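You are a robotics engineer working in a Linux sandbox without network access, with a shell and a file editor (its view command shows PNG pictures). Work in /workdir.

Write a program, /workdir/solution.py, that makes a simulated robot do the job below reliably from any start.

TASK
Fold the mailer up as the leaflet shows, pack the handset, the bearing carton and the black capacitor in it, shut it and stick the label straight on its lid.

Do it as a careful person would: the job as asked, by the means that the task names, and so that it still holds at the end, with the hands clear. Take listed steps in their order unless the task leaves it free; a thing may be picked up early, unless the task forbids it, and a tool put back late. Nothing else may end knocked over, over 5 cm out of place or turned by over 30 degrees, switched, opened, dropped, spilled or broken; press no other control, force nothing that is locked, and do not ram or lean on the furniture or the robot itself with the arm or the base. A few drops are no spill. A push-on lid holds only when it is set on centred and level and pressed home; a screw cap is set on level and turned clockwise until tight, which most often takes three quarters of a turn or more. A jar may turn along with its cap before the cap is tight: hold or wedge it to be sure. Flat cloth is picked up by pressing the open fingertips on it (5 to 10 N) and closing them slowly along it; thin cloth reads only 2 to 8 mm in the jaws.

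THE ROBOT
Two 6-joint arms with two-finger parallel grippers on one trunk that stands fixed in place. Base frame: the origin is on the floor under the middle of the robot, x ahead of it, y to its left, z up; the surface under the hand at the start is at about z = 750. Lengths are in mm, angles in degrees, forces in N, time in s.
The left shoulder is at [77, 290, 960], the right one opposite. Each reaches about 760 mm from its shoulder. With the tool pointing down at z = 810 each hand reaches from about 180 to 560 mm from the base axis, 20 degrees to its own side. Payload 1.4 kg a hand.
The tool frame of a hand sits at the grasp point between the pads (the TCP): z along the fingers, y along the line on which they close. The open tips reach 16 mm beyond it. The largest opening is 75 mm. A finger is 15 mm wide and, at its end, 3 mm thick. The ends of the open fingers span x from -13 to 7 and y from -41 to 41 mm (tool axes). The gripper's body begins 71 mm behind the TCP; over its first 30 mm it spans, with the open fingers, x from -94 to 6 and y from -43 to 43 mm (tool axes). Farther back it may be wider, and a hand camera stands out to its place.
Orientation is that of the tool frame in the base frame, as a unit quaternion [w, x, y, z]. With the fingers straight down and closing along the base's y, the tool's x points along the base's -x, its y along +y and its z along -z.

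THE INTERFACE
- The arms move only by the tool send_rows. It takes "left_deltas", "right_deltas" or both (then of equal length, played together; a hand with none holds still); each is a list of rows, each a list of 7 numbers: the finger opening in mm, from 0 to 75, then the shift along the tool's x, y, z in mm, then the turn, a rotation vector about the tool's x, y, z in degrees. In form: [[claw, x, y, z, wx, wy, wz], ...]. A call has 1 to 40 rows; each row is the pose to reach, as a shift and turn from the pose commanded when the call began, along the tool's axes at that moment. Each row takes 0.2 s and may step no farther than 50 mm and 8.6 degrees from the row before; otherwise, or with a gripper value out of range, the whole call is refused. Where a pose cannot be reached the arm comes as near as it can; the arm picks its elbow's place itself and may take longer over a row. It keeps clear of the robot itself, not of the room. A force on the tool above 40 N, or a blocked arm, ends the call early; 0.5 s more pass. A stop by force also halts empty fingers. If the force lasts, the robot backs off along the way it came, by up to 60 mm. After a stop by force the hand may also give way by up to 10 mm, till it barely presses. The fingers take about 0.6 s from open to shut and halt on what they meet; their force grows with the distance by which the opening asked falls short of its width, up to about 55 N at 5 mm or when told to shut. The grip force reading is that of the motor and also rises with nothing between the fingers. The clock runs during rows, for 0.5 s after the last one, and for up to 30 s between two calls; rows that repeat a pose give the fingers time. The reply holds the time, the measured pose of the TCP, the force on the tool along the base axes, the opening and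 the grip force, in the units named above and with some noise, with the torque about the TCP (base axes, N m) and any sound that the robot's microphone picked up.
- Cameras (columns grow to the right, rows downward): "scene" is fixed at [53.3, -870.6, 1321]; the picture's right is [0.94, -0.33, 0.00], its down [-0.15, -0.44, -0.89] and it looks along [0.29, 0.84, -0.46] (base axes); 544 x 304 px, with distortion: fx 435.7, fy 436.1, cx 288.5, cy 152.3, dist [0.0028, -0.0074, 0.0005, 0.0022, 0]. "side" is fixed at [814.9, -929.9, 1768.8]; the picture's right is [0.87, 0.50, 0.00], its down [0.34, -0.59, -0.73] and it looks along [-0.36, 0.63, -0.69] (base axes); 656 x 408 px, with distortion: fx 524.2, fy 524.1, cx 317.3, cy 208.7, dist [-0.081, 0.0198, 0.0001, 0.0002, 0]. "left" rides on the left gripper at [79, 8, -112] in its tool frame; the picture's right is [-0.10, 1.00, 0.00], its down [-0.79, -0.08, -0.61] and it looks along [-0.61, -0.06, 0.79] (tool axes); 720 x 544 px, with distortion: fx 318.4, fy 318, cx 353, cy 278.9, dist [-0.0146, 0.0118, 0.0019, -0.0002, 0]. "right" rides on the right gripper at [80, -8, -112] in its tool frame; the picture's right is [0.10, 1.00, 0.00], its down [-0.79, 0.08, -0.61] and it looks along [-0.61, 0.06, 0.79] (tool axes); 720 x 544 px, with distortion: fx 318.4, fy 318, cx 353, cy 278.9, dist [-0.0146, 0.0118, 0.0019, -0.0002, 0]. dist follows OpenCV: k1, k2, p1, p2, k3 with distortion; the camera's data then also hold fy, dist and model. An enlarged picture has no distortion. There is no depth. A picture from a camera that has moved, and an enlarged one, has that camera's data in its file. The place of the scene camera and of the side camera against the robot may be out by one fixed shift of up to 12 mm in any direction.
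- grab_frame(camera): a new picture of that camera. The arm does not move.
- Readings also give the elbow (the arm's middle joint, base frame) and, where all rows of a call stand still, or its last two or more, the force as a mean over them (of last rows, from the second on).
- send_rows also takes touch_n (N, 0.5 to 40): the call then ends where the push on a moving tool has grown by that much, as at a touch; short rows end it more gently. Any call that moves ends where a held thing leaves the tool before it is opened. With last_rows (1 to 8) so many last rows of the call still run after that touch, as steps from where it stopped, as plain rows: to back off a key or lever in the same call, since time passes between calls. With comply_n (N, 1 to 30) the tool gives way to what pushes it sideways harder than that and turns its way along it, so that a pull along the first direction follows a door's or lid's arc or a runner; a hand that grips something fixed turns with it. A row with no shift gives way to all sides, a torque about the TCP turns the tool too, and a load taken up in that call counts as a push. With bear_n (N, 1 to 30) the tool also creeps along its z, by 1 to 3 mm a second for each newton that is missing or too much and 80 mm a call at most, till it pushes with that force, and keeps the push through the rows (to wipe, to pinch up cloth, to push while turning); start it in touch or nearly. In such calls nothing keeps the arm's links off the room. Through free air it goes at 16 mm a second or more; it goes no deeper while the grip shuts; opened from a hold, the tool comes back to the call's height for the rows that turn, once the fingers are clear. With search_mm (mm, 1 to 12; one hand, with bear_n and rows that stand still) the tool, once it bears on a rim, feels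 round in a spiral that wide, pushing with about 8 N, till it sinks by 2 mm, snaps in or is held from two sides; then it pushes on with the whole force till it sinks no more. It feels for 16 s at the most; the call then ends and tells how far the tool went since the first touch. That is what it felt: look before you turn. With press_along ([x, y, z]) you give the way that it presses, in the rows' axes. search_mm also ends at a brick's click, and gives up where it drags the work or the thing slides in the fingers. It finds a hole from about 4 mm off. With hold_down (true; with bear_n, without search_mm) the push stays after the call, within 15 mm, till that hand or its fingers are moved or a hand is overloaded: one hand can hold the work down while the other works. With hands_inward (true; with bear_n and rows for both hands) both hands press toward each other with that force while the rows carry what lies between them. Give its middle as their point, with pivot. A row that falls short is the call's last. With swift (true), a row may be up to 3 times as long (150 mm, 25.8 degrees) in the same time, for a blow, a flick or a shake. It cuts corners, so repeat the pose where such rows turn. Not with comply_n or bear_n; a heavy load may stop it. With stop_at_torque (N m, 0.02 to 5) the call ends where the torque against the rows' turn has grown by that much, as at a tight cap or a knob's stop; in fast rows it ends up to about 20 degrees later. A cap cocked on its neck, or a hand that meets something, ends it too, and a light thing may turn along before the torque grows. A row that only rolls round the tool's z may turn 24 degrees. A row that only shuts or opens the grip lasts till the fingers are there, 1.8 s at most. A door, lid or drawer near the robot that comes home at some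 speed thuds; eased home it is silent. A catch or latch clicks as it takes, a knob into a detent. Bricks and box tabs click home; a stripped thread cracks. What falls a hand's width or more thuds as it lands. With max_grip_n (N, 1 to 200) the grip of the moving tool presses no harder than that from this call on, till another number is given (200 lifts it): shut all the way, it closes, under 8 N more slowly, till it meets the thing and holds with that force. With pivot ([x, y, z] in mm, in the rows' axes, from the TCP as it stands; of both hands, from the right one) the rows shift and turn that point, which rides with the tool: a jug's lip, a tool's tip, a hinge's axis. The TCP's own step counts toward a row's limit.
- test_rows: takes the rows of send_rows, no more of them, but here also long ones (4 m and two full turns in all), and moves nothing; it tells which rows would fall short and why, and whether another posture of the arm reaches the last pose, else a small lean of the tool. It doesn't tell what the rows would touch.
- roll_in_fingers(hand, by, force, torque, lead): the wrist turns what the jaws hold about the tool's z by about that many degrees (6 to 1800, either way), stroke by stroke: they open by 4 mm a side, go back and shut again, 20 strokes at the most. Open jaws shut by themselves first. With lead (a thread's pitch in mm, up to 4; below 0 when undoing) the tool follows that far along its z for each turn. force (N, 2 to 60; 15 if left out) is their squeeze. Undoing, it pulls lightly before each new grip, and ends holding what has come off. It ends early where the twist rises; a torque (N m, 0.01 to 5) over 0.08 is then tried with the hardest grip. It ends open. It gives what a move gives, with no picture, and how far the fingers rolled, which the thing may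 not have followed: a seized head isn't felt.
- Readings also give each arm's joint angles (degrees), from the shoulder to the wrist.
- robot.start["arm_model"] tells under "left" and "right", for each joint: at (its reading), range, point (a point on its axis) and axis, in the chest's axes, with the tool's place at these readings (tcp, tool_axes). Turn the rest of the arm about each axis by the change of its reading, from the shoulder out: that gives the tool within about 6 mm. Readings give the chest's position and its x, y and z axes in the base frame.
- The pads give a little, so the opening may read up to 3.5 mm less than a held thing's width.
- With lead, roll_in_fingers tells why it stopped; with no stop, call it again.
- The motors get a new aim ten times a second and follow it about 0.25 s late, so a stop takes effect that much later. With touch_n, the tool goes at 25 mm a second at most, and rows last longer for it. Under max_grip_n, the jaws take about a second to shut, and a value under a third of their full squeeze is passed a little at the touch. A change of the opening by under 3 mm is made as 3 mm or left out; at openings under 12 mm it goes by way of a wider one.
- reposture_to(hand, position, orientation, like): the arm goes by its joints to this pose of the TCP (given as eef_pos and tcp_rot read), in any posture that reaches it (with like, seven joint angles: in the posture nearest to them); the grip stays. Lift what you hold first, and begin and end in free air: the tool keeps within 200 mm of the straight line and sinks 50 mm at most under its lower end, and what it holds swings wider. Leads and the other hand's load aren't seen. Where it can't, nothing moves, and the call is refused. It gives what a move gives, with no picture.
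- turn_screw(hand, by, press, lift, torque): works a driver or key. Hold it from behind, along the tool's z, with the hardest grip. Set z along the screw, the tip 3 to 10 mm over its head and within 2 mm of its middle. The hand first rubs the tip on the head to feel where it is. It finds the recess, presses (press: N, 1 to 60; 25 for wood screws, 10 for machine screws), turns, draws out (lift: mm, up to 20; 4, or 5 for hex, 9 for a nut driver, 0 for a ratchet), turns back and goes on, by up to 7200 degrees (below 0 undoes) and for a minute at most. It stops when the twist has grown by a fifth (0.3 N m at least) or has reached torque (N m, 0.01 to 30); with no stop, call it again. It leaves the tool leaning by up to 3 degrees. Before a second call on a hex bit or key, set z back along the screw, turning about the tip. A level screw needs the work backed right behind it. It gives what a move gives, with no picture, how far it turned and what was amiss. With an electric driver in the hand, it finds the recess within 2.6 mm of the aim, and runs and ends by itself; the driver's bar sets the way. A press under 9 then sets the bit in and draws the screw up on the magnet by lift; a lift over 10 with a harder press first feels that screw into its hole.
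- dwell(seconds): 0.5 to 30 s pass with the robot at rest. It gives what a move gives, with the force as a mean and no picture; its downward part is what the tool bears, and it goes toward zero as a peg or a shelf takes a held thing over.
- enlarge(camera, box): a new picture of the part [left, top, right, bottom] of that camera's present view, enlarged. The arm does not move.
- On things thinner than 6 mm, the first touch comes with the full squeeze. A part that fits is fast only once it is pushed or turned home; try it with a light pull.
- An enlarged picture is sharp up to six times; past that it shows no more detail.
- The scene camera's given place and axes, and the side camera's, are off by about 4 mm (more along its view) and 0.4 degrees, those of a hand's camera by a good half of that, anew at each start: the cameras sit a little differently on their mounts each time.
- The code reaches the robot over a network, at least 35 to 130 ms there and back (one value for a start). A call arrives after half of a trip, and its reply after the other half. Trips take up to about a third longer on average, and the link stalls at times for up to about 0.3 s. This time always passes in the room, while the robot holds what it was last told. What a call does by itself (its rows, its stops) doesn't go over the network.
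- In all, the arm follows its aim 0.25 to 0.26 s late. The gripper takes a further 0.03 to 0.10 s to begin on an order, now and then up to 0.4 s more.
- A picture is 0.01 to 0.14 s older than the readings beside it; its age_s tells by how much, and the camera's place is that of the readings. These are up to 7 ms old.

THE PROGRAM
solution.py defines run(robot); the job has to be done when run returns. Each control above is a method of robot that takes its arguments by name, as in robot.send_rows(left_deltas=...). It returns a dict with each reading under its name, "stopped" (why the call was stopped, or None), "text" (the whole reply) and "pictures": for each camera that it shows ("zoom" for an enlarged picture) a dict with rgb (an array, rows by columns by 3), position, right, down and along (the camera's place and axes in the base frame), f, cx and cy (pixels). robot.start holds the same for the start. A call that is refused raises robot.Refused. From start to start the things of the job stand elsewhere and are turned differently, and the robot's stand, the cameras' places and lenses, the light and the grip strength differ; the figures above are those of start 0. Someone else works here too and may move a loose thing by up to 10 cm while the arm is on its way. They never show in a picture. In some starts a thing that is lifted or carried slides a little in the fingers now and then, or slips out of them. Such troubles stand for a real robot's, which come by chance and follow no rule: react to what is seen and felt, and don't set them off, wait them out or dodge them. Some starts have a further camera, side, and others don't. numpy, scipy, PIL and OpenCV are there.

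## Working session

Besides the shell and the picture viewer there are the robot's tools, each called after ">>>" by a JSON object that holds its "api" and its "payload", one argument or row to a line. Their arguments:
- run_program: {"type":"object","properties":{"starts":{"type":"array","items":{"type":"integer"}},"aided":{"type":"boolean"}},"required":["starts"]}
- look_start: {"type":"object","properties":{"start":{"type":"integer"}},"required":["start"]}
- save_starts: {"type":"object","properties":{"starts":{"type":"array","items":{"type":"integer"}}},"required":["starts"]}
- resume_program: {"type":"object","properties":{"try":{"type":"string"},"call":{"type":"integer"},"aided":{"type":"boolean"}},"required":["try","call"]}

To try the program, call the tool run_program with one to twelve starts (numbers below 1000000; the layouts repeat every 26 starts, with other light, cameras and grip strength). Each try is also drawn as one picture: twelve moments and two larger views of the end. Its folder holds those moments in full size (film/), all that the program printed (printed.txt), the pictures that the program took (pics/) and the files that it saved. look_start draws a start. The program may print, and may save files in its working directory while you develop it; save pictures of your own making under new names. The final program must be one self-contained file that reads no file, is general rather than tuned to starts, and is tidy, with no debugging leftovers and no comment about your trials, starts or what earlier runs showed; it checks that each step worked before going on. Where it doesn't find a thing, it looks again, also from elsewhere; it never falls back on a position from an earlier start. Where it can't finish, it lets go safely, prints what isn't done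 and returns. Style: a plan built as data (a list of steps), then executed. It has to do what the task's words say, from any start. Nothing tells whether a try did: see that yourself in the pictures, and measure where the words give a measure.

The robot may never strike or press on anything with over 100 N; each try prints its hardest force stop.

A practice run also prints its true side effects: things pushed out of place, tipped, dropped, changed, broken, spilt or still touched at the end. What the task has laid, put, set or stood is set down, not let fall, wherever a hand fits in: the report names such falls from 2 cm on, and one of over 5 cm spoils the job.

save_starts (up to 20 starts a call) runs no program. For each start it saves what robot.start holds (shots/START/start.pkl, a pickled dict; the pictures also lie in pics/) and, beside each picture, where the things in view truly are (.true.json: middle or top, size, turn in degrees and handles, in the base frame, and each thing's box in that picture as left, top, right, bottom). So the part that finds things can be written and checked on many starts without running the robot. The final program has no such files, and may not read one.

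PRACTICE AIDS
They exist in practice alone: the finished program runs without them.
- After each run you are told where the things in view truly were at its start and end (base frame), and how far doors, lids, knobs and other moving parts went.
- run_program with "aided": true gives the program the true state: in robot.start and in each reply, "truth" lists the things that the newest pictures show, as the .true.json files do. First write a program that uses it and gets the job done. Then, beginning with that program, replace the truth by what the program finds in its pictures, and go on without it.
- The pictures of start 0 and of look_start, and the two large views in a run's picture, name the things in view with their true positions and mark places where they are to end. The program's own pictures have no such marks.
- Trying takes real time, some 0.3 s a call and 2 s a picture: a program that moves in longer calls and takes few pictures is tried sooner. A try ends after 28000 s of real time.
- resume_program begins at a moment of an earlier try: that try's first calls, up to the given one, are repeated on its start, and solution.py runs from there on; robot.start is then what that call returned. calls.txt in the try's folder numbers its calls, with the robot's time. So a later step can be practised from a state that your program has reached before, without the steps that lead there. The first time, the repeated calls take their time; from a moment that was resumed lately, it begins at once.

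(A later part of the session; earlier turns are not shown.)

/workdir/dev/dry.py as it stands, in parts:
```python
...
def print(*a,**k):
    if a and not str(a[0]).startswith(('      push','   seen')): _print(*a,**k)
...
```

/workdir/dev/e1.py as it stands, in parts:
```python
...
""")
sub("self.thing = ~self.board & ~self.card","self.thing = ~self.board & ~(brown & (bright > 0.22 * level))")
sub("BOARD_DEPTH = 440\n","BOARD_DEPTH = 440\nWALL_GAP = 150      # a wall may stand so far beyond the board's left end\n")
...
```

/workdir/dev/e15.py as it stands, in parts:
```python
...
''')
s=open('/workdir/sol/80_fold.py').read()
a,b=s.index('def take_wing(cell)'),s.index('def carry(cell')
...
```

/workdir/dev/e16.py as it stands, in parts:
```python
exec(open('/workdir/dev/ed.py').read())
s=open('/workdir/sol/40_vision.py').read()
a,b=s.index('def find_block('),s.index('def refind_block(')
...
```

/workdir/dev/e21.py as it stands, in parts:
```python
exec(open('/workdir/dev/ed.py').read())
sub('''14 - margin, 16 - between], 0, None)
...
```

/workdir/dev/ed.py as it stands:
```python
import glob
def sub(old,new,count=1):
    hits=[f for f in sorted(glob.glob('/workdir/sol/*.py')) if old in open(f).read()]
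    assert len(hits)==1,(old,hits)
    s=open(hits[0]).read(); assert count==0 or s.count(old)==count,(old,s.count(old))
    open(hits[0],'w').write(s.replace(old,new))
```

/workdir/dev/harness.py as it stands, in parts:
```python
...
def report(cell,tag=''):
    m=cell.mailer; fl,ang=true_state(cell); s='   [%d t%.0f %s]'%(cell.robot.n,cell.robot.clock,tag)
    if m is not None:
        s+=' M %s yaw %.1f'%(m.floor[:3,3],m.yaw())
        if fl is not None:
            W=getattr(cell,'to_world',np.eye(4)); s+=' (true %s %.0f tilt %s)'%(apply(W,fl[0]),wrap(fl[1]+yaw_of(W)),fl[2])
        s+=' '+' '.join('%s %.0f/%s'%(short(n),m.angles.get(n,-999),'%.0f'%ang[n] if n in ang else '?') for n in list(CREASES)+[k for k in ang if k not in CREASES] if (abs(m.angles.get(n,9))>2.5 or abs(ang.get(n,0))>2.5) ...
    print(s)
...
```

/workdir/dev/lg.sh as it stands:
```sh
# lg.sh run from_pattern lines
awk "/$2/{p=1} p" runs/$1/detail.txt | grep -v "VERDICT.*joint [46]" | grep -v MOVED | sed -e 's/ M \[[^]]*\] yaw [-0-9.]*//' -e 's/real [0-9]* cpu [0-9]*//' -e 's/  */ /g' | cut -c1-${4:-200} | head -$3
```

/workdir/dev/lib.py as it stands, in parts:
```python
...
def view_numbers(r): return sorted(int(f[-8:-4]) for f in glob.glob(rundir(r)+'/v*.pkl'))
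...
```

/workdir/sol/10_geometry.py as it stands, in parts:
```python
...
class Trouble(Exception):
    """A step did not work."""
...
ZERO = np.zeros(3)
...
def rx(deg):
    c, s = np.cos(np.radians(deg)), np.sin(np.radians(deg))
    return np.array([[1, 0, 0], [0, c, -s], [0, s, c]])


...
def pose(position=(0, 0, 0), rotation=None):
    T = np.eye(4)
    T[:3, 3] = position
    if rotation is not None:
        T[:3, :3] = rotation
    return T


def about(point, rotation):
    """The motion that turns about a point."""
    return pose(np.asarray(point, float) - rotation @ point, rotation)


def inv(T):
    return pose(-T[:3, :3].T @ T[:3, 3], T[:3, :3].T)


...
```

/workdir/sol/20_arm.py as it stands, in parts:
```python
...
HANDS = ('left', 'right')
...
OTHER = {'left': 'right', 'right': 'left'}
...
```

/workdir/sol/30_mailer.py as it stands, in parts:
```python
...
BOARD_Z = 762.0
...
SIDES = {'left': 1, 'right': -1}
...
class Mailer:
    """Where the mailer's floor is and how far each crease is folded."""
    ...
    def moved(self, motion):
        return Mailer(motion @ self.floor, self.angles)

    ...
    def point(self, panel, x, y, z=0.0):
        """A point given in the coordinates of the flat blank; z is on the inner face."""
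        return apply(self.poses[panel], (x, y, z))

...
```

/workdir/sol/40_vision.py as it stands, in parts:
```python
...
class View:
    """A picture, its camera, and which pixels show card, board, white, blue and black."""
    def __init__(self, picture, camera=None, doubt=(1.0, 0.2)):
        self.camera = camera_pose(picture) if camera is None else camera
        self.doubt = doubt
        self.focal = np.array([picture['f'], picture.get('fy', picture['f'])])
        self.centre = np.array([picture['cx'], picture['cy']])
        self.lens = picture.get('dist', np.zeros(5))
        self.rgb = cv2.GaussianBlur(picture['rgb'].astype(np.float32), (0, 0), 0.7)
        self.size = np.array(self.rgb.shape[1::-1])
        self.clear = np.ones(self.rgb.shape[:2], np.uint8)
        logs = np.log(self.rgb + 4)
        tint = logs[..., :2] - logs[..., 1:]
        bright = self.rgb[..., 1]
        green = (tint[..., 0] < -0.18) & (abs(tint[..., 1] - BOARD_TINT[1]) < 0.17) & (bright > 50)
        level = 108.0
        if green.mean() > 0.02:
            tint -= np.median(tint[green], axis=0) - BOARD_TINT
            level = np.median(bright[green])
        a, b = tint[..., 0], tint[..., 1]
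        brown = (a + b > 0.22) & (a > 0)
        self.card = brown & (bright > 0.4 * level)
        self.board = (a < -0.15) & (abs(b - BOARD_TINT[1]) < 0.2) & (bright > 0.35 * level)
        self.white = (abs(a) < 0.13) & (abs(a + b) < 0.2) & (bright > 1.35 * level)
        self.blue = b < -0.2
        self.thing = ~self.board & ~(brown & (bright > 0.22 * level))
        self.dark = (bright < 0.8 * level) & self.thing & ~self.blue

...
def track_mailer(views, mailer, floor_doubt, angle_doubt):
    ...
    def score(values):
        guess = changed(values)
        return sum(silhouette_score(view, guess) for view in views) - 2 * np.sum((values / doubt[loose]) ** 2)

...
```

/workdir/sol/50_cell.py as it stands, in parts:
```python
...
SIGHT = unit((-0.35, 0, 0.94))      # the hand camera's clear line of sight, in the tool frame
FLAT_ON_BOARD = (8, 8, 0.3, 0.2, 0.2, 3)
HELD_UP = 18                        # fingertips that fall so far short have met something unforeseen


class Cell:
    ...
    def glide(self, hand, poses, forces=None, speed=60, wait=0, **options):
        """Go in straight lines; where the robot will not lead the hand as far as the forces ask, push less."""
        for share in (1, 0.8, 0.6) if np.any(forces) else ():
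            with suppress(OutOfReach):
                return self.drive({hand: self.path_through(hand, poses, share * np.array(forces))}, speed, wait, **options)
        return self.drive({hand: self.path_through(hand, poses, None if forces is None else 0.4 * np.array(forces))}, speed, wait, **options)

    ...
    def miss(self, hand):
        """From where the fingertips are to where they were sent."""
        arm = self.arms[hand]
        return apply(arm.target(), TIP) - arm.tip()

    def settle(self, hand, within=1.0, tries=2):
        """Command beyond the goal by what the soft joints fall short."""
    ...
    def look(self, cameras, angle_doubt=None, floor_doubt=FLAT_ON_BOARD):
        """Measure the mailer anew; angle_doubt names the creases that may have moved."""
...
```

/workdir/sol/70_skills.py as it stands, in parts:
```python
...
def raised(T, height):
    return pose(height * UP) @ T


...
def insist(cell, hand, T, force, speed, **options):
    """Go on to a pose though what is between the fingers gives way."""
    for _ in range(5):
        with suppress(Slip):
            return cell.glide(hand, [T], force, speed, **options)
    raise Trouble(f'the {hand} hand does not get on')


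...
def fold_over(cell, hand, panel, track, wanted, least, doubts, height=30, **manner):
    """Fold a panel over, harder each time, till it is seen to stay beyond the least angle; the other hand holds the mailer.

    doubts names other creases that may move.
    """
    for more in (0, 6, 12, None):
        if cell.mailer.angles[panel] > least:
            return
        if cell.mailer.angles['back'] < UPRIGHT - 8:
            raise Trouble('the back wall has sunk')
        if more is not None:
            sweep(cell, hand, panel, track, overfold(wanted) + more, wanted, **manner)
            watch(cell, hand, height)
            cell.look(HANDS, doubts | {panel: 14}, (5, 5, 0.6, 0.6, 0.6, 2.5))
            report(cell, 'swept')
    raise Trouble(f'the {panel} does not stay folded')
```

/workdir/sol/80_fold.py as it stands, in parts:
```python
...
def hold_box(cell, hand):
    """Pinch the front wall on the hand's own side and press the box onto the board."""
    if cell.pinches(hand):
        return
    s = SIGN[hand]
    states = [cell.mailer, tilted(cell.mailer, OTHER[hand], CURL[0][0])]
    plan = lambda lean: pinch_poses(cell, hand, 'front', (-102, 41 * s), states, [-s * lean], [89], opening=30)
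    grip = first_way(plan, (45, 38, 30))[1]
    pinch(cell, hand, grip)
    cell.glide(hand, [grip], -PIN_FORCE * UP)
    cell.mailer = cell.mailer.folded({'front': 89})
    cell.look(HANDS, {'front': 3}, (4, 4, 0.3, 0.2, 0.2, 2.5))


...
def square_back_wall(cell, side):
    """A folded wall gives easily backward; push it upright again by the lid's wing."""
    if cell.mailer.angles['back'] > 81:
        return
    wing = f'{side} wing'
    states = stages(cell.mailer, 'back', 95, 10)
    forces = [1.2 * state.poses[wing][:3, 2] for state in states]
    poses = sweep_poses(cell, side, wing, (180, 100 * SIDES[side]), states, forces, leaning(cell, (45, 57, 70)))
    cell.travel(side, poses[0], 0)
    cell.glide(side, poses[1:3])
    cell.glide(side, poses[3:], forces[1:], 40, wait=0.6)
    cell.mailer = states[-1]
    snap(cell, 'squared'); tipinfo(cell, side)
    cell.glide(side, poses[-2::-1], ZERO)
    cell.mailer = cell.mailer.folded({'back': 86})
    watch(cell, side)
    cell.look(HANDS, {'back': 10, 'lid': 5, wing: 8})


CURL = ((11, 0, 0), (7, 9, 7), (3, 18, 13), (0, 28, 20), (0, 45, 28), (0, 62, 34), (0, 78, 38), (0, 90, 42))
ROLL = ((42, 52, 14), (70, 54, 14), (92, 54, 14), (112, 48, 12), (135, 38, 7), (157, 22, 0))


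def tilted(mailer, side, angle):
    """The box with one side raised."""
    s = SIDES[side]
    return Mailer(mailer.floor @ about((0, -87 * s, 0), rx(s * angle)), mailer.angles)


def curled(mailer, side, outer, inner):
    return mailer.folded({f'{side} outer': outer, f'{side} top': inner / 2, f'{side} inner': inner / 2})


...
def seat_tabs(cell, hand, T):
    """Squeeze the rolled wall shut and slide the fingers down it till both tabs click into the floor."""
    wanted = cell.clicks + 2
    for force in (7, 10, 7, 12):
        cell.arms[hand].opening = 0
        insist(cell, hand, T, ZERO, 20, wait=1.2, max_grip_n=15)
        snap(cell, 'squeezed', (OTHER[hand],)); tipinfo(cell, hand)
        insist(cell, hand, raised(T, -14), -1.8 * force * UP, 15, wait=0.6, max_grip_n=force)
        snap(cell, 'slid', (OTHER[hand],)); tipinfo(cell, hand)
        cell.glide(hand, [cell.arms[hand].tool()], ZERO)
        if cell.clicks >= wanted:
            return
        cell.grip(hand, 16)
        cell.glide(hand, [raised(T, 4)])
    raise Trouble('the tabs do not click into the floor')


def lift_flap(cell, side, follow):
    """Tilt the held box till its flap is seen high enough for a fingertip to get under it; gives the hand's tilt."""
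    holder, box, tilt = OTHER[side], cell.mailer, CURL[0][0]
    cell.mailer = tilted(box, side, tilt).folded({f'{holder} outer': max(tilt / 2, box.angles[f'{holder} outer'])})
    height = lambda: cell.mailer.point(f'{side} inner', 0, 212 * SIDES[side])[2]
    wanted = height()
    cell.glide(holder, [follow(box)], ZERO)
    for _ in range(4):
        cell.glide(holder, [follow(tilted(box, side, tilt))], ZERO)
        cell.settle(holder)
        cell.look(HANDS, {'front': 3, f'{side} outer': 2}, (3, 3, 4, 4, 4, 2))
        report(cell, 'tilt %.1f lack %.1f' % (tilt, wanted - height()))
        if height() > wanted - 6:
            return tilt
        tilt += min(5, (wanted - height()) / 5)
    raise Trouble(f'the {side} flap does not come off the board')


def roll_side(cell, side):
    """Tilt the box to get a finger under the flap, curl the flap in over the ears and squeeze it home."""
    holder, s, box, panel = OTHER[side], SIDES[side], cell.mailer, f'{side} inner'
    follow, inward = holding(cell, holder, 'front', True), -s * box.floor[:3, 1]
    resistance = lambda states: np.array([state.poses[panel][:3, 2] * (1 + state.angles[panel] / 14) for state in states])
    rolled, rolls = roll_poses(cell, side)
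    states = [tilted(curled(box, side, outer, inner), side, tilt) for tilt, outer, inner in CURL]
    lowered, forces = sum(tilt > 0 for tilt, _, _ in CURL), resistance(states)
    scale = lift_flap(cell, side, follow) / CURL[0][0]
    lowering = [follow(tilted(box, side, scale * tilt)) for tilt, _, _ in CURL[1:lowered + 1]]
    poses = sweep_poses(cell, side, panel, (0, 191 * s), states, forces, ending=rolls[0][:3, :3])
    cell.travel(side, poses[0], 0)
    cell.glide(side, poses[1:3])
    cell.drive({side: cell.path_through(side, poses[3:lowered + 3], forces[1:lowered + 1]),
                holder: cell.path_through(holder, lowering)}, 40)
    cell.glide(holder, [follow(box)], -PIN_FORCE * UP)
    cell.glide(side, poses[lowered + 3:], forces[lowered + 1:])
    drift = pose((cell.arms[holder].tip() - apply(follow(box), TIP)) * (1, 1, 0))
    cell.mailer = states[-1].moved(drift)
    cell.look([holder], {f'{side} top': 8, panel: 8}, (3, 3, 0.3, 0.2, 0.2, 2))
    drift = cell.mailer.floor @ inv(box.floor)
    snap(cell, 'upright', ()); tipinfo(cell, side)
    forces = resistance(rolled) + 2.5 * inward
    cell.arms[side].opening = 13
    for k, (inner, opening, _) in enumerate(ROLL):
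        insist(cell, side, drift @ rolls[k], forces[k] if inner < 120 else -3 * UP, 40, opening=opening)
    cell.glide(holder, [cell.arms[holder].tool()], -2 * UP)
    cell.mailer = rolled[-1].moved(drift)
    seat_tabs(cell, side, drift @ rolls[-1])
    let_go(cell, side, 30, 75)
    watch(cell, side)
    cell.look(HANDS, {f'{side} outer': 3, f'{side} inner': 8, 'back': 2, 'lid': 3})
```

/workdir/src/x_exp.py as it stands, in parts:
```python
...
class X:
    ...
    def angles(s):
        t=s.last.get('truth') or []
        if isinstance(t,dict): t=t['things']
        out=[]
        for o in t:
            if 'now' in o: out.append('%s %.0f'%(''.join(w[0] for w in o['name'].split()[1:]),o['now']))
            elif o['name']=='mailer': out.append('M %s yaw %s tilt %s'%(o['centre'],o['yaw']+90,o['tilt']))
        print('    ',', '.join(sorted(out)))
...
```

View /workdir/dev/m.png

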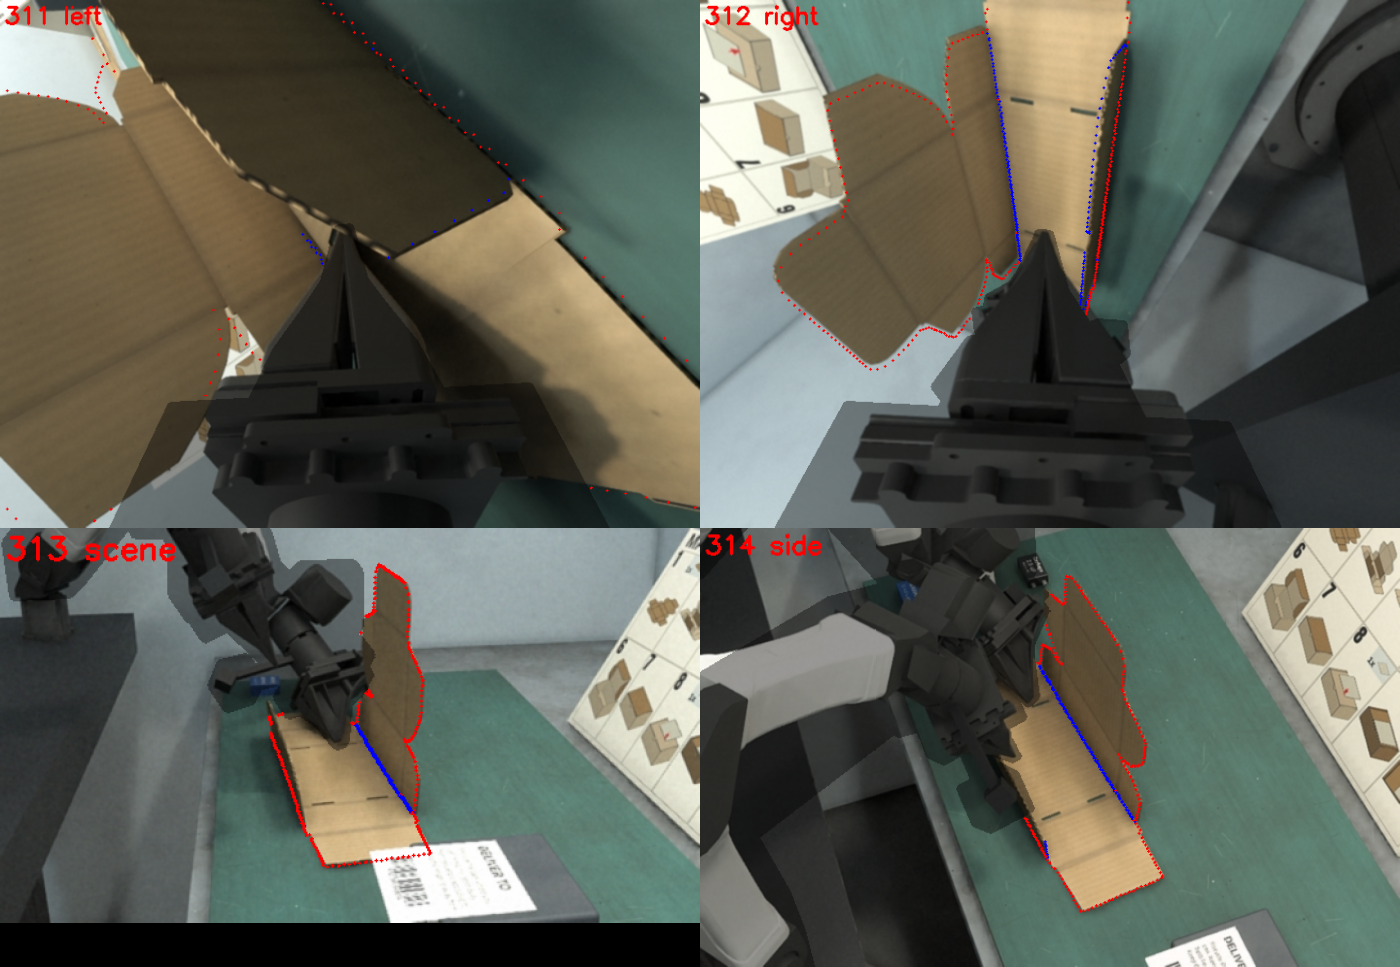

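```bash
cd /workdir && cat > dev/va2.py <<'EOF'
_init=View.__init__
src=open('/workdir/sol/40_vision.py').read().replace("brown & (bright > 0.4 * level)","brown & (bright > %s * level)"%os.environ.get('TH','0.22'))
if os.environ.get('PRI'): src=src.replace("- 2 * np.sum((values / doubt[loose]) ** 2)","- %s * np.sum((values / doubt[loose]) ** 2)"%os.environ['PRI'])
exec(src)
EOF
export OMP_NUM_THREADS=1; for t in 0.3 0.22; do echo TH $t; TH=$t python3 dev/g7.py dev/va2.py; done;  echo; TH=0.22 PRI=6 python3 dev/g7.py dev/va2.py; echo NOSIDE;  NOSIDE=1 TH=0.22 PRI=6 python3 dev/g7.py dev/va2.py; grep -n "\.card\b" sol/*.py
```

```text
TH 0.3
076_start3 513 roll_side real [-0.5  1.3] 0.4 LI -9(-2) share 0.70
077_start1 437 fold_ear swept [0.8 7.4] -0.2 back 60(69) share 0.49
077_start11 377 fold_ear swept [-0.   0.3] 0.2 LBE -7(13) share 0.77
080_start10 314 raise_front_wall swept [ 0.2 -0.6] -0.3 LFE -5(1) front 36(4) share 0.74
080_start10 322 raise_front_wall real [ 1.5 -0.5] -0.3 front 37(34) LFE 16(10) share 0.73
080_start9 165 carry_blank real [0.6 0.2] -2.5 back -8(-15) lid 8(2) share 0.86
n 178 pos median 1.1 p90 2.1 >4: 1 angle median 1.0 p90 3.5 >7: 8 of 394 share p5 0.62 cpu 0.3
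TH 0.22
076_start3 513 roll_side real [-0.6  1.5] 0.3 LI -9(-2) share 0.72
077_start1 437 fold_ear swept [ 0.9 10. ] -0.2 back 60(69) LFE -8(-2) share 0.49
077_start11 377 fold_ear swept [-0.   0.3] 0.2 LBE -7(13) share 0.77
080_start10 314 raise_front_wall swept [ 0.1 -0.7] -0.4 LFE -5(1) front 34(4) share 0.73
080_start10 322 raise_front_wall real [ 1.5 -0.5] -0.3 front 36(34) LFE 16(10) share 0.73
080_start9 165 carry_blank real [0.6 0.2] -2.5 back -8(-15) lid 8(2) share 0.86
n 178 pos median 1.1 p90 2.1 >4: 1 angle median 1.0 p90 3.6 >7: 9 of 394 share p5 0.64 cpu 0.3

076_start3 513 roll_side real [-0.6  1.5] 0.3 LI -9(-2) share 0.72
077_start1 437 fold_ear swept [0.7 7.9] -0.2 back 60(69) share 0.50
080_start10 322 raise_front_wall real [ 1.5 -0.5] -0.3 front 33(34) LFE 16(10) share 0.73
080_start18 510 square_back_wall real [ 0.5 -0.6] -0.3 LW 20(42) share 0.76
080_start9 165 carry_blank real [0.6 0.2] -2.5 back -8(-15) lid 8(2) share 0.86
n 178 pos median 1.1 p90 2.0 >4: 1 angle median 1.0 p90 3.5 >7: 7 of 394 share p5 0.65 cpu 0.3
NOSIDE
076_start3 257 hold_box real [-0.  8.] -0.1 front -5(-0) share 0.82
076_start3 438 hold_box real [-1.3  7. ] -0.3  share 0.68
076_start3 513 roll_side real [-0.6  3. ] 0.2 LI -12(-2) share 0.71
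077_start1 437 fold_ear swept [ 2.2 15.4] 0.1 back 66(69) LFE -7(-2) share 0.47
080_start10 322 raise_front_wall real [ 1.7 -0.7] -0.4 front 31(34) LFE 15(10) share 0.73
080_start18 510 square_back_wall real [ 0.2 -1.1] -0.3 LW 17(42) share 0.72
080_start2 314 hold_box real [1.6 4.2] 0.1  share 0.71
080_start21 503 square_back_wall real [-0.7 35.3] -0.4 LW -6(-0) share 0.47
080_start9 165 carry_blank real [ 1.  -0.5] -2.4 back -7(-15) lid 7(2) share 0.87
n 178 pos median 1.2 p90 2.6 >4: 5 angle median 1.0 p90 3.5 >7: 7 of 394 share p5 0.63 cpu 0.2
sol/40_vision.py:34:        self.card = brown & (bright > 0.4 * level)
sol/40_vision.py:99:    evidence = sum(v.plan(v.card * 1.0 - v.board, BOARD_Z, step) for v in views).clip(-1, 1)
sol/40_vision.py:139:    inner = view.sample(view.card, spots - 4 * ahead) > 0.5
sol/40_vision.py:140:    outer = view.sample(view.card, spots + 4 * ahead) > 0.5
sol/40_vision.py:198:    card, clear = view.card[::step, ::step], view.clear[::step, ::step]
sol/40_vision.py:344:        board, clear = view.plan(view.board, BOARD_Z, 1.5), view.plan(view.clear & ~view.card, BOARD_Z, 1.5)
```

```bash
cd /workdir && cat > dev/e23.py <<'EOF'
exec(open('/workdir/dev/ed.py').read())
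sub("""        brown = (a + b > 0.22) & (a > 0)
        self.card = brown & (bright > 0.4 * level)
""","""        self.card = (a + b > 0.22) & (a > 0) & (bright > 0.22 * level)
""")
sub("self.thing = ~self.board & ~(brown & (bright > 0.22 * level))","self.thing = ~self.board & ~self.card")
sub("- 2 * np.sum((values / doubt[loose]) ** 2)","- 5 * np.sum((values / doubt[loose]) ** 2)")
sub("FLAT_ON_BOARD = (8, 8, 0.3, 0.2, 0.2, 3)\n","FLAT_ON_BOARD = (8, 8, 0.3, 0.2, 0.2, 3)\nHELD_DOWN = (4, 4, 0.5, 0.5, 0.5, 2.5)\n")
sub("cell.look(HANDS, doubts | {panel: 14}, (5, 5, 0.6, 0.6, 0.6, 2.5))","cell.look(HANDS, doubts | {panel: 14}, HELD_DOWN)")
sub("cell.look(HANDS, {'front': 3}, (4, 4, 0.3, 0.2, 0.2, 2.5))","cell.look(HANDS, {'front': 3}, HELD_DOWN)")
sub("cell.look(HANDS, {'back': 10, 'lid': 5, wing: 8})","cell.look(HANDS, {'back': 10, 'lid': 5, wing: 14}, HELD_DOWN)")
sub("cell.look(HANDS, {f'{side} outer': 3, f'{side} inner': 8, 'back': 2, 'lid': 3})","cell.look(HANDS, {f'{side} outer': 3, f'{side} inner': 8, 'back': 2, 'lid': 3}, HELD_DOWN)")
sub("""CURL = ((11, 0, 0), (7, 9, 7), (3, 18, 13), (0, 28, 20), (0, 45, 28), (0, 62, 34), (0, 78, 38), (0, 90, 42))
ROLL = ((42, 52, 14), (70, 54, 14), (92, 54, 14), (112, 48, 12), (135, 38, 7), (157, 22, 0))
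""","""# How high the holder lifts a side flap's end, and the angles of its outer and inner wall.
CURL = ((57, 0, 0), (36, 9, 7), (16, 18, 13), (0, 28, 20), (0, 45, 28), (0, 62, 34), (0, 78, 38), (0, 90, 42))
# The inner wall's angle, the opening of the jaws and how far they lean in over the box.
ROLL = ((42, 52, 14), (70, 54, 14), (92, 54, 14), (112, 48, 12), (135, 38, 7), (157, 22, 0))
FLAP_END = 212
""")
sub('''def tilted(mailer, side, angle):
    """The box with one side raised."""
    s = SIDES[side]
    return Mailer(mailer.floor @ about((0, -87 * s, 0), rx(s * angle)), mailer.angles)
''','''def tilted(mailer, side, lift):
    """The box with the end of one side flap lifted; it rests on the other side's wall, or on its flap's end."""
    s, rest = SIDES[side], 87 if mailer.angles[f'{OTHER[side]} outer'] > 45 else FLAP_END
    return Mailer(mailer.floor @ about((0, -rest * s, 0), rx(s * np.degrees(lift / (rest + FLAP_END)))), mailer.angles)
''')
sub("""        insist(cell, hand, T, ZERO, 20, wait=1.2, max_grip_n=15)
""","""        insist(cell, hand, T, ZERO, 20, wait=1.2, max_grip_n=15)
        T = T @ pose((0, -cell.miss(hand) @ T[:3, 1], 0))
""")
old=open('/workdir/sol/80_fold.py').read()
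a=old.index('def lift_flap'); b=old.index('def roll_side')
sub(old[a:b],'''def lift_flap(cell, side, follow):
    """Tilt the held box till its flap is seen high enough for a fingertip to get under it; gives the lift that took."""
    holder, box, lift = OTHER[side], cell.mailer, CURL[0][0]
    cell.mailer = tilted(box, side, lift)
    cell.glide(holder, [follow(box)], ZERO)
    for _ in range(4):
        cell.glide(holder, [follow(tilted(box, side, lift))], ZERO)
        cell.settle(holder)
        cell.look(HANDS, {'front': 3, f'{side} outer': 2, f'{holder} outer': 2}, (3, 3, 4, 4, 4, 2))
        lack = BOARD_Z + CURL[0][0] - cell.mailer.point(f'{side} inner', 0, FLAP_END * SIDES[side])[2]
        report(cell, 'tilt %.1f lack %.1f' % (lift, lack))
        if lack < 6:
            return lift
        lift += min(25, lack)
    raise Trouble(f'the {side} flap does not come off the board')


''')
sub("""    states = [tilted(curled(box, side, outer, inner), side, tilt) for tilt, outer, inner in CURL]
    lowered, forces = sum(tilt > 0 for tilt, _, _ in CURL), resistance(states)
""","""    states = [tilted(curled(box, side, outer, inner), side, lift) for lift, outer, inner in CURL]
    lowered, forces = sum(lift > 0 for lift, _, _ in CURL), resistance(states)
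""")
sub("follow(tilted(box, side, scale * tilt)) for tilt, _, _ in CURL[1:lowered + 1]]","follow(tilted(box, side, scale * lift)) for lift, _, _ in CURL[1:lowered + 1]]")
sub("""    cell.mailer = states[-1].moved(drift)
    cell.look([holder], {f'{side} top': 8, panel: 8}, (3, 3, 0.3, 0.2, 0.2, 2))
    drift = cell.mailer.floor @ inv(box.floor)
""","""    cell.mailer = states[-1].moved(drift)
""")
EOF
python3 dev/e23.py && cat dev/dryall.sh && (bash dev/dryall.sh 1 3 30 > dev/dry_a.txt 2>&1 &) ; bash dev/lg.sh 080_start12 "== 32 " 60 220; bash dev/lg.sh 080_start20 "== 32 " 40 220
```

```text
# dryall.sh seed first last
export OMP_NUM_THREADS=1 SEED=$1
python3 /workdir/dev/dry.py $2 $3 $(seq 0 2 25) > /workdir/dev/dryA.txt 2>&1 &
python3 /workdir/dev/dry.py $2 $3 $(seq 1 2 25) > /workdir/dev/dryB.txt 2>&1
wait; cat /workdir/dev/dryA.txt /workdir/dev/dryB.txt | cut -c1-260
```

```bash
cd /workdir && cat sol/82_pack.py
```

```text
# ---------------------------------------------------------------------------- packing

# Where an item is set down in the box, and the y to which it is then slid: by the walls the open hand has no room.
PLACES = {'bearing carton': (-5, -14, -46), 'black capacitor': (-4, 17, 49), 'handset': (1, 5, 5)}
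ITEM_GRIP = 11
OVER_WALL, OVER_ITEMS = 85, 32
UNDER_LID = (30, 36)      # the leans with which the hand clears the upright lid


def footprint(name, T):
    length, width, _ = ITEMS[name][0]
    return apply(T, block_cloud((-length / 2, length / 2), (-width / 2, width / 2), (0, 0), 8))


def plan_transfer(cell, name, start, place, lift, leans=range(-30, 41, 6)):
    """The left hand's poses above and at an item's start, and above and at its place."""
    (length, width, _), _ = ITEMS[name]
    turns = [pose(rotation=rz(angle)) for angle in range(0, 360, 90 if length == width else 180)]
    grips = list(product(leans, (0, -length / 8, length / 8)))
    options = [(start @ turn_ @ grip, place @ pose(rotation=rz(flip)) @ grip)
               for lean, shift in grips for grip in [standing((shift, 0, 4), aim(0, lean, 0))]
               for turn_, flip in product(turns, (0, 180))]
    penalties = np.repeat([abs(lean) / 20 + abs(shift) / 4 for lean, shift in grips], len(options) // len(grips))
    return cell.choose('left', options, lambda option, k: raised(option[k // 2], lift * (1 - k % 2)),
                       [cell.obstacles('left', without=(name,))] * 4, [width + 30, width + 30, width, width + 4], penalties=penalties)


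def find_again(cell, name):
    """Look for an item from where the hand is, and else from above its surroundings; gives how far it has moved."""
    last = cell.items[name][:2, 3]
    if not spot_item(cell, name, [cell.view('left')], last, 15):
        spots = last + [(0, 0), (60, 80), (0, -100), (-60, 100), (100, 0)]
        if not any(spot_item(cell, name, views) for views in views_from_above(cell, 'left', spots)):
            raise Trouble(f'the {name} is not to be seen')
    return np.linalg.norm(cell.items[name][:2, 3] - last)


def set_down(cell, T):
    cell.glide('left', [raised(T, 24)])
    cell.settle('left')
    cell.glide('left', [raised(T, -3)], speed=30, wait=0.2)
    if cell.miss('left')[2] < -12:
        raise Trouble('the item does not get down to its place')


def transfer(cell, name, place, lift):
    """Pick an item up and set it down in a place."""
    arm, size = cell.arms['left'], ITEMS[name][0]
    poses = plan_transfer(cell, name, cell.items[name], place, lift)
    for _ in range(4):
        cell.travel('left', raised(poses[1], OVER_WALL), size[1] + 26)
        moved = find_again(cell, name)
        poses = plan_transfer(cell, name, cell.items[name], place, lift)
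        if moved < 12 and gap(arm.target(), poses[0])[1] < 20:
            break
    cell.travel('left', raised(poses[1], 30))
    cell.glide('left', [raised(poses[1], 3)])
    cell.settle('left')
    cell.glide('left', [poses[1]])
    if abs(cell.grip('left', 0, ITEM_GRIP, 1.6) - size[1] + 1) > 4:
        raise Trouble(f'the {name} is not in the fingers')
    snap(cell, 'gripped', ('left',)); tipinfo(cell, 'left')
    arm.carries(solid_of(size, cell.items[name]))
    try:
        cell.glide('left', [raised(poses[1], OVER_ITEMS)], ZERO, 100)
        (cell.approach if lift == OVER_WALL else cell.travel)('left', poses[2], speed=140, without=(name,))
        cell.settle('left', 2, 1)
        set_down(cell, poses[3])
        cell.items[name] = place
    except Trouble:
        if arm.width > size[1] - 6:
            cell.travel('left', raised(poses[1], OVER_ITEMS), speed=140, without=(name,))
            set_down(cell, poses[1])
        raise
    finally:
        arm.load = ()
    snap(cell, 'set down', ('left',)); tipinfo(cell, 'left')
    cell.grip('left', size[1] + 6)
    cell.glide('left', [raised(poses[3], OVER_WALL)], ZERO, 90)


def set_aside(cell, name, beside=NOTHING):
    """Take an item to a free place on the board, where it lies well for packing."""
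    things = cKDTree(np.vstack([cell.obstacles('left', without=(name, 'other hand')), beside])[:, :2])
    places = [pose((x, y, BOARD_Z), rz(yaw)) for x, y, yaw in product(range(260, 561, 15), range(100, 501, 15), range(0, 180, 30))]

    def cost(T):
        points = footprint(name, T)[:, :2]
        room = min(things.query(points)[0].min(), 15 + min(points[:, 0].min() - cell.edge, cell.end - points[:, 1].max()), 38)
        return abs(T[:2, 3] - (410, 300)).sum() / 20 + abs(yaw_of(T) - 90) / 10 - room if room > 20 else np.inf

    for place in sorted((T for T in places if cost(T) < np.inf), key=cost)[:60]:
        if possible(plan_transfer, cell, name, place, place, OVER_WALL, UNDER_LID[1:]) \
                and possible(plan_transfer, cell, name, cell.items[name], place, OVER_ITEMS):
            transfer(cell, name, place, OVER_ITEMS)
            cell.grip('left', ITEMS[name][0][1] + 26)
            return find_again(cell, name)
    raise Trouble(f'there is no free place for the {name}')


def work_area(cell):
    """Where the blank is to be tipped and folded, and where the open lid would hinder the hand from picking."""
    floor = cell.mailer.floor
    if not ready_to_tip(cell, floor):
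        floor = lying(cell.edge + 97, floor[1, 3], -11)
    x, y, _ = packing_place(cell)
    floors = (floor, drawn_in(cell) @ pose((12, 6, 0)) @ floor, lying(*work_place(cell)))
    return np.vstack([Mailer(T).cloud() for T in floors] + [block_cloud((x - 30, x + 160), (y, y + 195), (BOARD_Z, BOARD_Z), 12)])


def in_the_way(cell):
    area = cKDTree(work_area(cell)[:, :2])
    return [name for name, T in cell.items.items() if area.query(footprint(name, T)[:, :2])[0].min() < 15]


def clear_space(cell):
    for name in in_the_way(cell):
        set_aside(cell, name, work_area(cell))


def in_box_frame(cell, name):
    return apply(inv(cell.mailer.floor), footprint(name, cell.items[name]))[:, :2]


def packed(cell, name):
    """Whether an item was last seen on the box's floor, clear of where the lid's flaps go in."""
    return (abs(in_box_frame(cell, name)).max(0) < (60, 79)).all()


def still_to_slide(cell, name):
    _, first, last = PLACES[name]
    return np.sign(last - first) * (last - in_box_frame(cell, name)[:, 1].mean()) > 5


def look_into_box(cell, name):
    middle = cell.mailer.point('floor', 0, 0, CARD / 2)
    cell.travel('left', cell.vantage('left', middle, 260, heading=cell.mailer.yaw(), lean=10), 75)
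    views = [cell.view('left')]
    T, match = refind_block(views, ITEMS[name][0], cell.items[name])
    if match > 0.45:
        cell.items[name] = T
    elif not spot_item(cell, name, views, middle, 60, middle[2]):
        find_again(cell, name)
        raise Trouble(f'the {name} is not in the box')
    print('   seen', apply(inv(cell.mailer.floor), cell.items[name][:3, 3]))


def put_in(cell, name):
    """Set an item down in the box; one that lies awkwardly is first turned on the board."""
    if not packed(cell, name):
        place = cell.mailer.floor @ pose((*PLACES[name][:2], CARD / 2))
        if not possible(plan_transfer, cell, name, cell.items[name], place, OVER_WALL):
            set_aside(cell, name)
        transfer(cell, name, place, OVER_WALL)
        look_into_box(cell, name)


def slide_over(cell, name):
    """Push an item toward its side wall with the shut fingertips."""
    goal = PLACES[name][2]
    s = np.sign(goal)
    for _ in range(3):
        points = in_box_frame(cell, name)
        (x, y), side = points.mean(0), s * (s * points[:, 1]).min()
        if not still_to_slide(cell, name):
            return
        tips = [cell.mailer.point('floor', x + 3, at_y, 5) for at_y in (side - 13 * s, side + goal - y - 4 * s)]
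        rotations = [aim(cell.mailer.yaw(), lean, 0) for lean in range(18, 43, 6)]
        above, beside, pushed = cell.choose('left', rotations, lambda R, k: raised(standing(tips[k // 2], R), OVER_WALL * (k == 0)),
                                            [cell.obstacles('left', without=(name,))] * 3)
        cell.travel('left', above, 0)
        cell.glide('left', [raised(beside, 22)])
        cell.settle('left', 2, 1)
        cell.glide('left', [beside, pushed], speed=40)
        cell.settle('left', 2, 1)
        cell.glide('left', [beside, above], ZERO, 90)
        cell.items[name] = pose((goal - y) * cell.mailer.floor[:3, 1]) @ cell.items[name]
        look_into_box(cell, name)
```

```bash
cd /workdir && cat dev/lg.sh; grep -n "^==\|FAILED\|Trying" runs/080_start12/detail.txt | tail -22 | cut -c1-220; echo;  grep -n "^==\|FAILED\|Trying" runs/080_start20/detail.txt | tail -16 | cut -c1-220
```

```text
# lg.sh run from_pattern lines
awk "/$2/{p=1} p" runs/$1/detail.txt | grep -v "VERDICT.*joint [46]" | grep -v MOVED | sed -e 's/ M \[[^]]*\] yaw [-0-9.]*//' -e 's/real [0-9]* cpu [0-9]*//' -e 's/  */ /g' | cut -c1-${4:-200} | head -$3
1:== 0 find_mailer  (call 0)
2:== 1 calibrate_arms  (call 0)
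4:== 2 survey  (call 52)
6:== 3 clear_space  (call 68)
16:FAILED Trouble('the black capacitor is not in the fingers') ['clear_space:2304', 'set_aside:2281', 'transfer:2247']
20:Trying to clear the space: the black capacitor is not in the fingers
22:== 3 clear_space  (call 143)
25:FAILED OutOfReach('left hand would fall short: row 15 (row 15: the arm would meet the other arm; short by 5.0 mm and 2.0 degrees; no clear posture reaches the last pose from here; it does with the tool turned by [-14.
29:Trying to clear the space: left hand would fall short: row 15 (row 15: the arm would meet the other arm; short by 5.0 mm and 2.0 degrees; no clear posture reaches the last pose from here; it does with the tool turned 

14:== 3 clear_space  (call 109)
24:== 4 slide_to_edge  (call 149)
27:== 5 clear_space  (call 219)
28:== 6 tip_blank  (call 219)
31:== 7 take_wing  (call 239)
33:== 8 bend_front_wall  (call 249)
38:== 9 carry_blank  (call 267)
41:== 10 bend_back_wall  (call 276)
47:== 11 retake_wing  (call 289)
48:== 12 raise_back_wall  (call 289)
59:== 13 raise_front_wall  (call 323)
60:FAILED Trouble('the left hand finds nothing to press on') ['raise_front_wall:2015', 'come_down:1444']
64:Trying to fold the front wall up: the left hand finds nothing to press on
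67:== 13 raise_front_wall  (call 356)
68:FAILED Trouble('the left hand finds nothing to press on') ['raise_front_wall:2015', 'come_down:1444']
72:Trying to fold the front wall up: the left hand finds nothing to press on
```

```bash
cd /workdir && sed -n 1,30p runs/080_start12/detail.txt | cut -c1-300; echo; sed -n 1,26p runs/080_start20/detail.txt | cut -c1-300; python3 -c "
exec(open('/workdir/dev/lib.py').read())
print(view_numbers('080_start12')); print(view_numbers('080_start20')[:50])"
```

```text
== 0 find_mailer  (call 0)
== 1 calibrate_arms  (call 0)
   [52 t51 real 81 cpu 5] M [458.7 -74.3 762.8] yaw -70.8 (true [458.7 -74.3 763. ] -71 tilt 0) 
== 2 survey  (call 52)
   [68 t66 real 29 cpu 4] M [458.7 -74.3 762.8] yaw -70.8 (true [458.7 -74.3 763. ] -71 tilt 0) 
== 3 clear_space  (call 68)
   [84 t80 gripped] M [458.7 -74.3 762.8] yaw -70.8 (true [458.7 -74.3 763. ] -71 tilt 0) 
   [84 ] l tip(m) [-213.3   85.     2.2] miss [ 2.  -0.4  3. ] F [-2.6  0.4  0.4] w 35.5
   MOVED 86 handset [481. 154. 771.] -> [481. 154. 801.] yaw 56.0 tilt 0
   MOVED 88 handset [481. 154. 801.] -> [390. 239. 802.] yaw 120.0 tilt 0
   MOVED 96 handset [392. 238. 798.] -> [392. 238. 771.] yaw 120.0 tilt 0
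   [97 t88 set down] M [458.7 -74.3 762.8] yaw -70.8 (true [458.7 -74.3 763. ] -71 tilt 0) 
   [97 ] l tip(m) [-318.2   27.5    2.5] miss [-0.1 -0.2 -0.4] F [ 0.2 -0.5  1.2] w 35.5
   MOVED 109 black capacitor [294.  61. 771.] -> [337.  99. 771.] yaw -168.0 tilt 0
   MOVED 111 black capacitor [337.  99. 771.] -> [366. 124. 771.] yaw -169.0 tilt 0
FAILED Trouble('the black capacitor is not in the fingers') ['clear_space:2304', 'set_aside:2281', 'transfer:2247']
   [119 ] l tip(m) [-182.9 -118.4    5.6] miss [-1.5 -0.1 -0.4] F [-1.1  0.2 -0.1] w 0.0
   [119 ] r tip(m) [ 264.9 -229.2  186. ] miss [ 0.5 -0.1  1.2] F [ 0.7 -0.5  0.1] w 74.9
   [123 t109 fail] M [458.7 -74.3 762.8] yaw -70.8 (true [458.7 -74.3 763. ] -71 tilt 0) 
Trying to clear the space: the black capacitor is not in the fingers
   [143 t121 recovered] M [458.5 -74.3 762.7] yaw -70.8 (true [458.7 -74.3 763. ] -71 tilt 0) 
== 3 clear_space  (call 143)
   VERDICT 144 left hand would fall short: row 14 (row 14: the arm would meet the other arm; short by 5.0 mm and 2.0 degrees; no clear posture reaches the last pose from here; it does with the tool turned by [-14.0,
   VERDICT 145 left hand would fall short: row 15 (row 15: the arm would meet the other arm; short by 5.0 mm and 2.0 degrees; no clear posture reaches the last pose from here; it does with the tool turned by [-14.0,
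FAILED OutOfReach('left hand would fall short: row 15 (row 15: the arm would meet the other arm; short by 5.0 mm and 2.0 degrees; no clear posture reaches the last pose from here; it does with the tool turned by [-14.0, -3.0, 5.0] degrees about the base axes)') ['clear_space:2304', 'set_aside:2281',
   [145 ] l tip(m) [-109.3   81.5  136.6] miss [ 0.9 -0.3 -1.7] F [-2.3 -0.9  0.2] w 14.1
   [145 ] r tip(m) [-37.6 -81.3 182.8] miss [-0.2  0.4 -0.7] F [ 0.  -1.5  0.2] w 74.9
   [149 t121 fail] M [458.5 -74.3 762.7] yaw -70.8 (true [458.7 -74.3 763. ] -71 tilt 0) 
Trying to clear the space: left hand would fall short: row 15 (row 15: the arm would meet the other arm; short by 5.0 mm and 2.0 degrees; no clear posture reaches the last pose from here; it does with the tool turned by [-14.0, -3.0, 5.0] degrees about the base axes)
   [165 t128 recovered] M [458.4 -75.  762.8] yaw -70.8 (true [458.7 -74.3 763. ] -71 tilt 0) 

== 0 find_mailer  (call 0)
== 1 calibrate_arms  (call 0)
   [54 t56 real 88 cpu 4] M [ 387.5 -135.1  762.8] yaw 26.5 (true [ 387.5 -135.1  763. ] 26 tilt 0) 
== 2 survey  (call 54)
   [70 t70 real 28 cpu 4] M [ 387.5 -135.1  762.8] yaw 26.5 (true [ 387.5 -135.1  763. ] 26 tilt 0) 
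== 3 clear_space  (call 70)
   MOVED 75 handset [462. 212. 770.] -> [403. 224. 770.] yaw 5.0 tilt 0
FAILED Trouble('the handset is not in the fingers') ['clear_space:2304', 'set_aside:2281', 'transfer:2247']
   [85 ] l tip(m) [216.3 277.7   5. ] miss [-0.7  0.2  0.2] F [-2.2  0.7  0.9] w 0.0
   [85 ] r tip(m) [-172.1 -210.9  186.5] miss [2.4 0.6 0.7] F [ 1.   0.5 -0.2] w 75.0
   [89 t87 fail] M [ 387.5 -135.1  762.8] yaw 26.5 (true [ 387.5 -135.1  763. ] 26 tilt 0) 
Trying to clear the space: the handset is not in the fingers
   [109 t98 recovered] M [ 387.8 -135.2  762.8] yaw 26.5 (true [ 387.5 -135.1  763. ] 26 tilt 0) 
== 3 clear_space  (call 109)
   [127 t118 gripped] M [ 387.8 -135.2  762.8] yaw 26.5 (true [ 387.5 -135.1  763. ] 26 tilt 0) 
   [127 ] l tip(m) [163.7 320.7   3.8] miss [0.9 0.1 1.4] F [-0.4 -0.2  1.5] w 35.6
   MOVED 129 handset [394. 225. 770.] -> [394. 224. 800.] yaw 6.0 tilt 0
   MOVED 131 handset [394. 224. 800.] -> [386. 232. 808.] yaw 120.0 tilt 0
   MOVED 135 handset [387. 233. 806.] -> [379. 234. 788.] yaw 120.0 tilt 1
   MOVED 141 handset [382. 235. 793.] -> [387. 234. 775.] yaw 121.0 tilt 0
   [142 t128 set down] M [ 387.8 -135.2  762.8] yaw 26.5 (true [ 387.5 -135.1  763. ] 26 tilt 0) 
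   [142 ] l tip(m) [162.  332.9   8.6] miss [-4.2 -0.  -6.4] F [ 0.8  0.4 -0.1] w 35.6
   [149 t134 real 59 cpu 5] M [ 387.8 -135.2  762.8] yaw 26.5 (true [ 387.5 -135.1  763. ] 26 tilt 0) 
== 4 slide_to_edge  (call 149)
   MOVED 204 mailer [ 386. -133.  763.] -> [ 346. -141.  763.] yaw -92.0 tilt 0
   [219 t196 real 178 cpu 10] M [ 331.7 -139.7  762.7] yaw -5.3 (true [ 332.5 -140.6  763. ] -6 tilt 0) 
[7, 10, 13, 16, 19, 22, 25, 30, 33, 36, 39, 42, 45, 48, 51, 52, 55, 58, 63, 66, 71, 84, 97, 104, 107, 120, 121, 122, 123, 136, 137, 138, 139, 140, 141, 142, 143, 146, 147, 148, 149, 158, 159, 160, 161, 162, 163, 164, 165, 174]
[9, 12, 15, 18, 21, 24, 27, 32, 35, 38, 41, 44, 47, 50, 53, 54, 57, 60, 65, 68, 73, 86, 87, 88, 89, 102, 103, 104, 105, 106, 107, 108, 109, 112, 115, 118, 127, 142, 149, 154, 155, 156, 183, 184, 185, 190, 191, 192, 217, 218]
```

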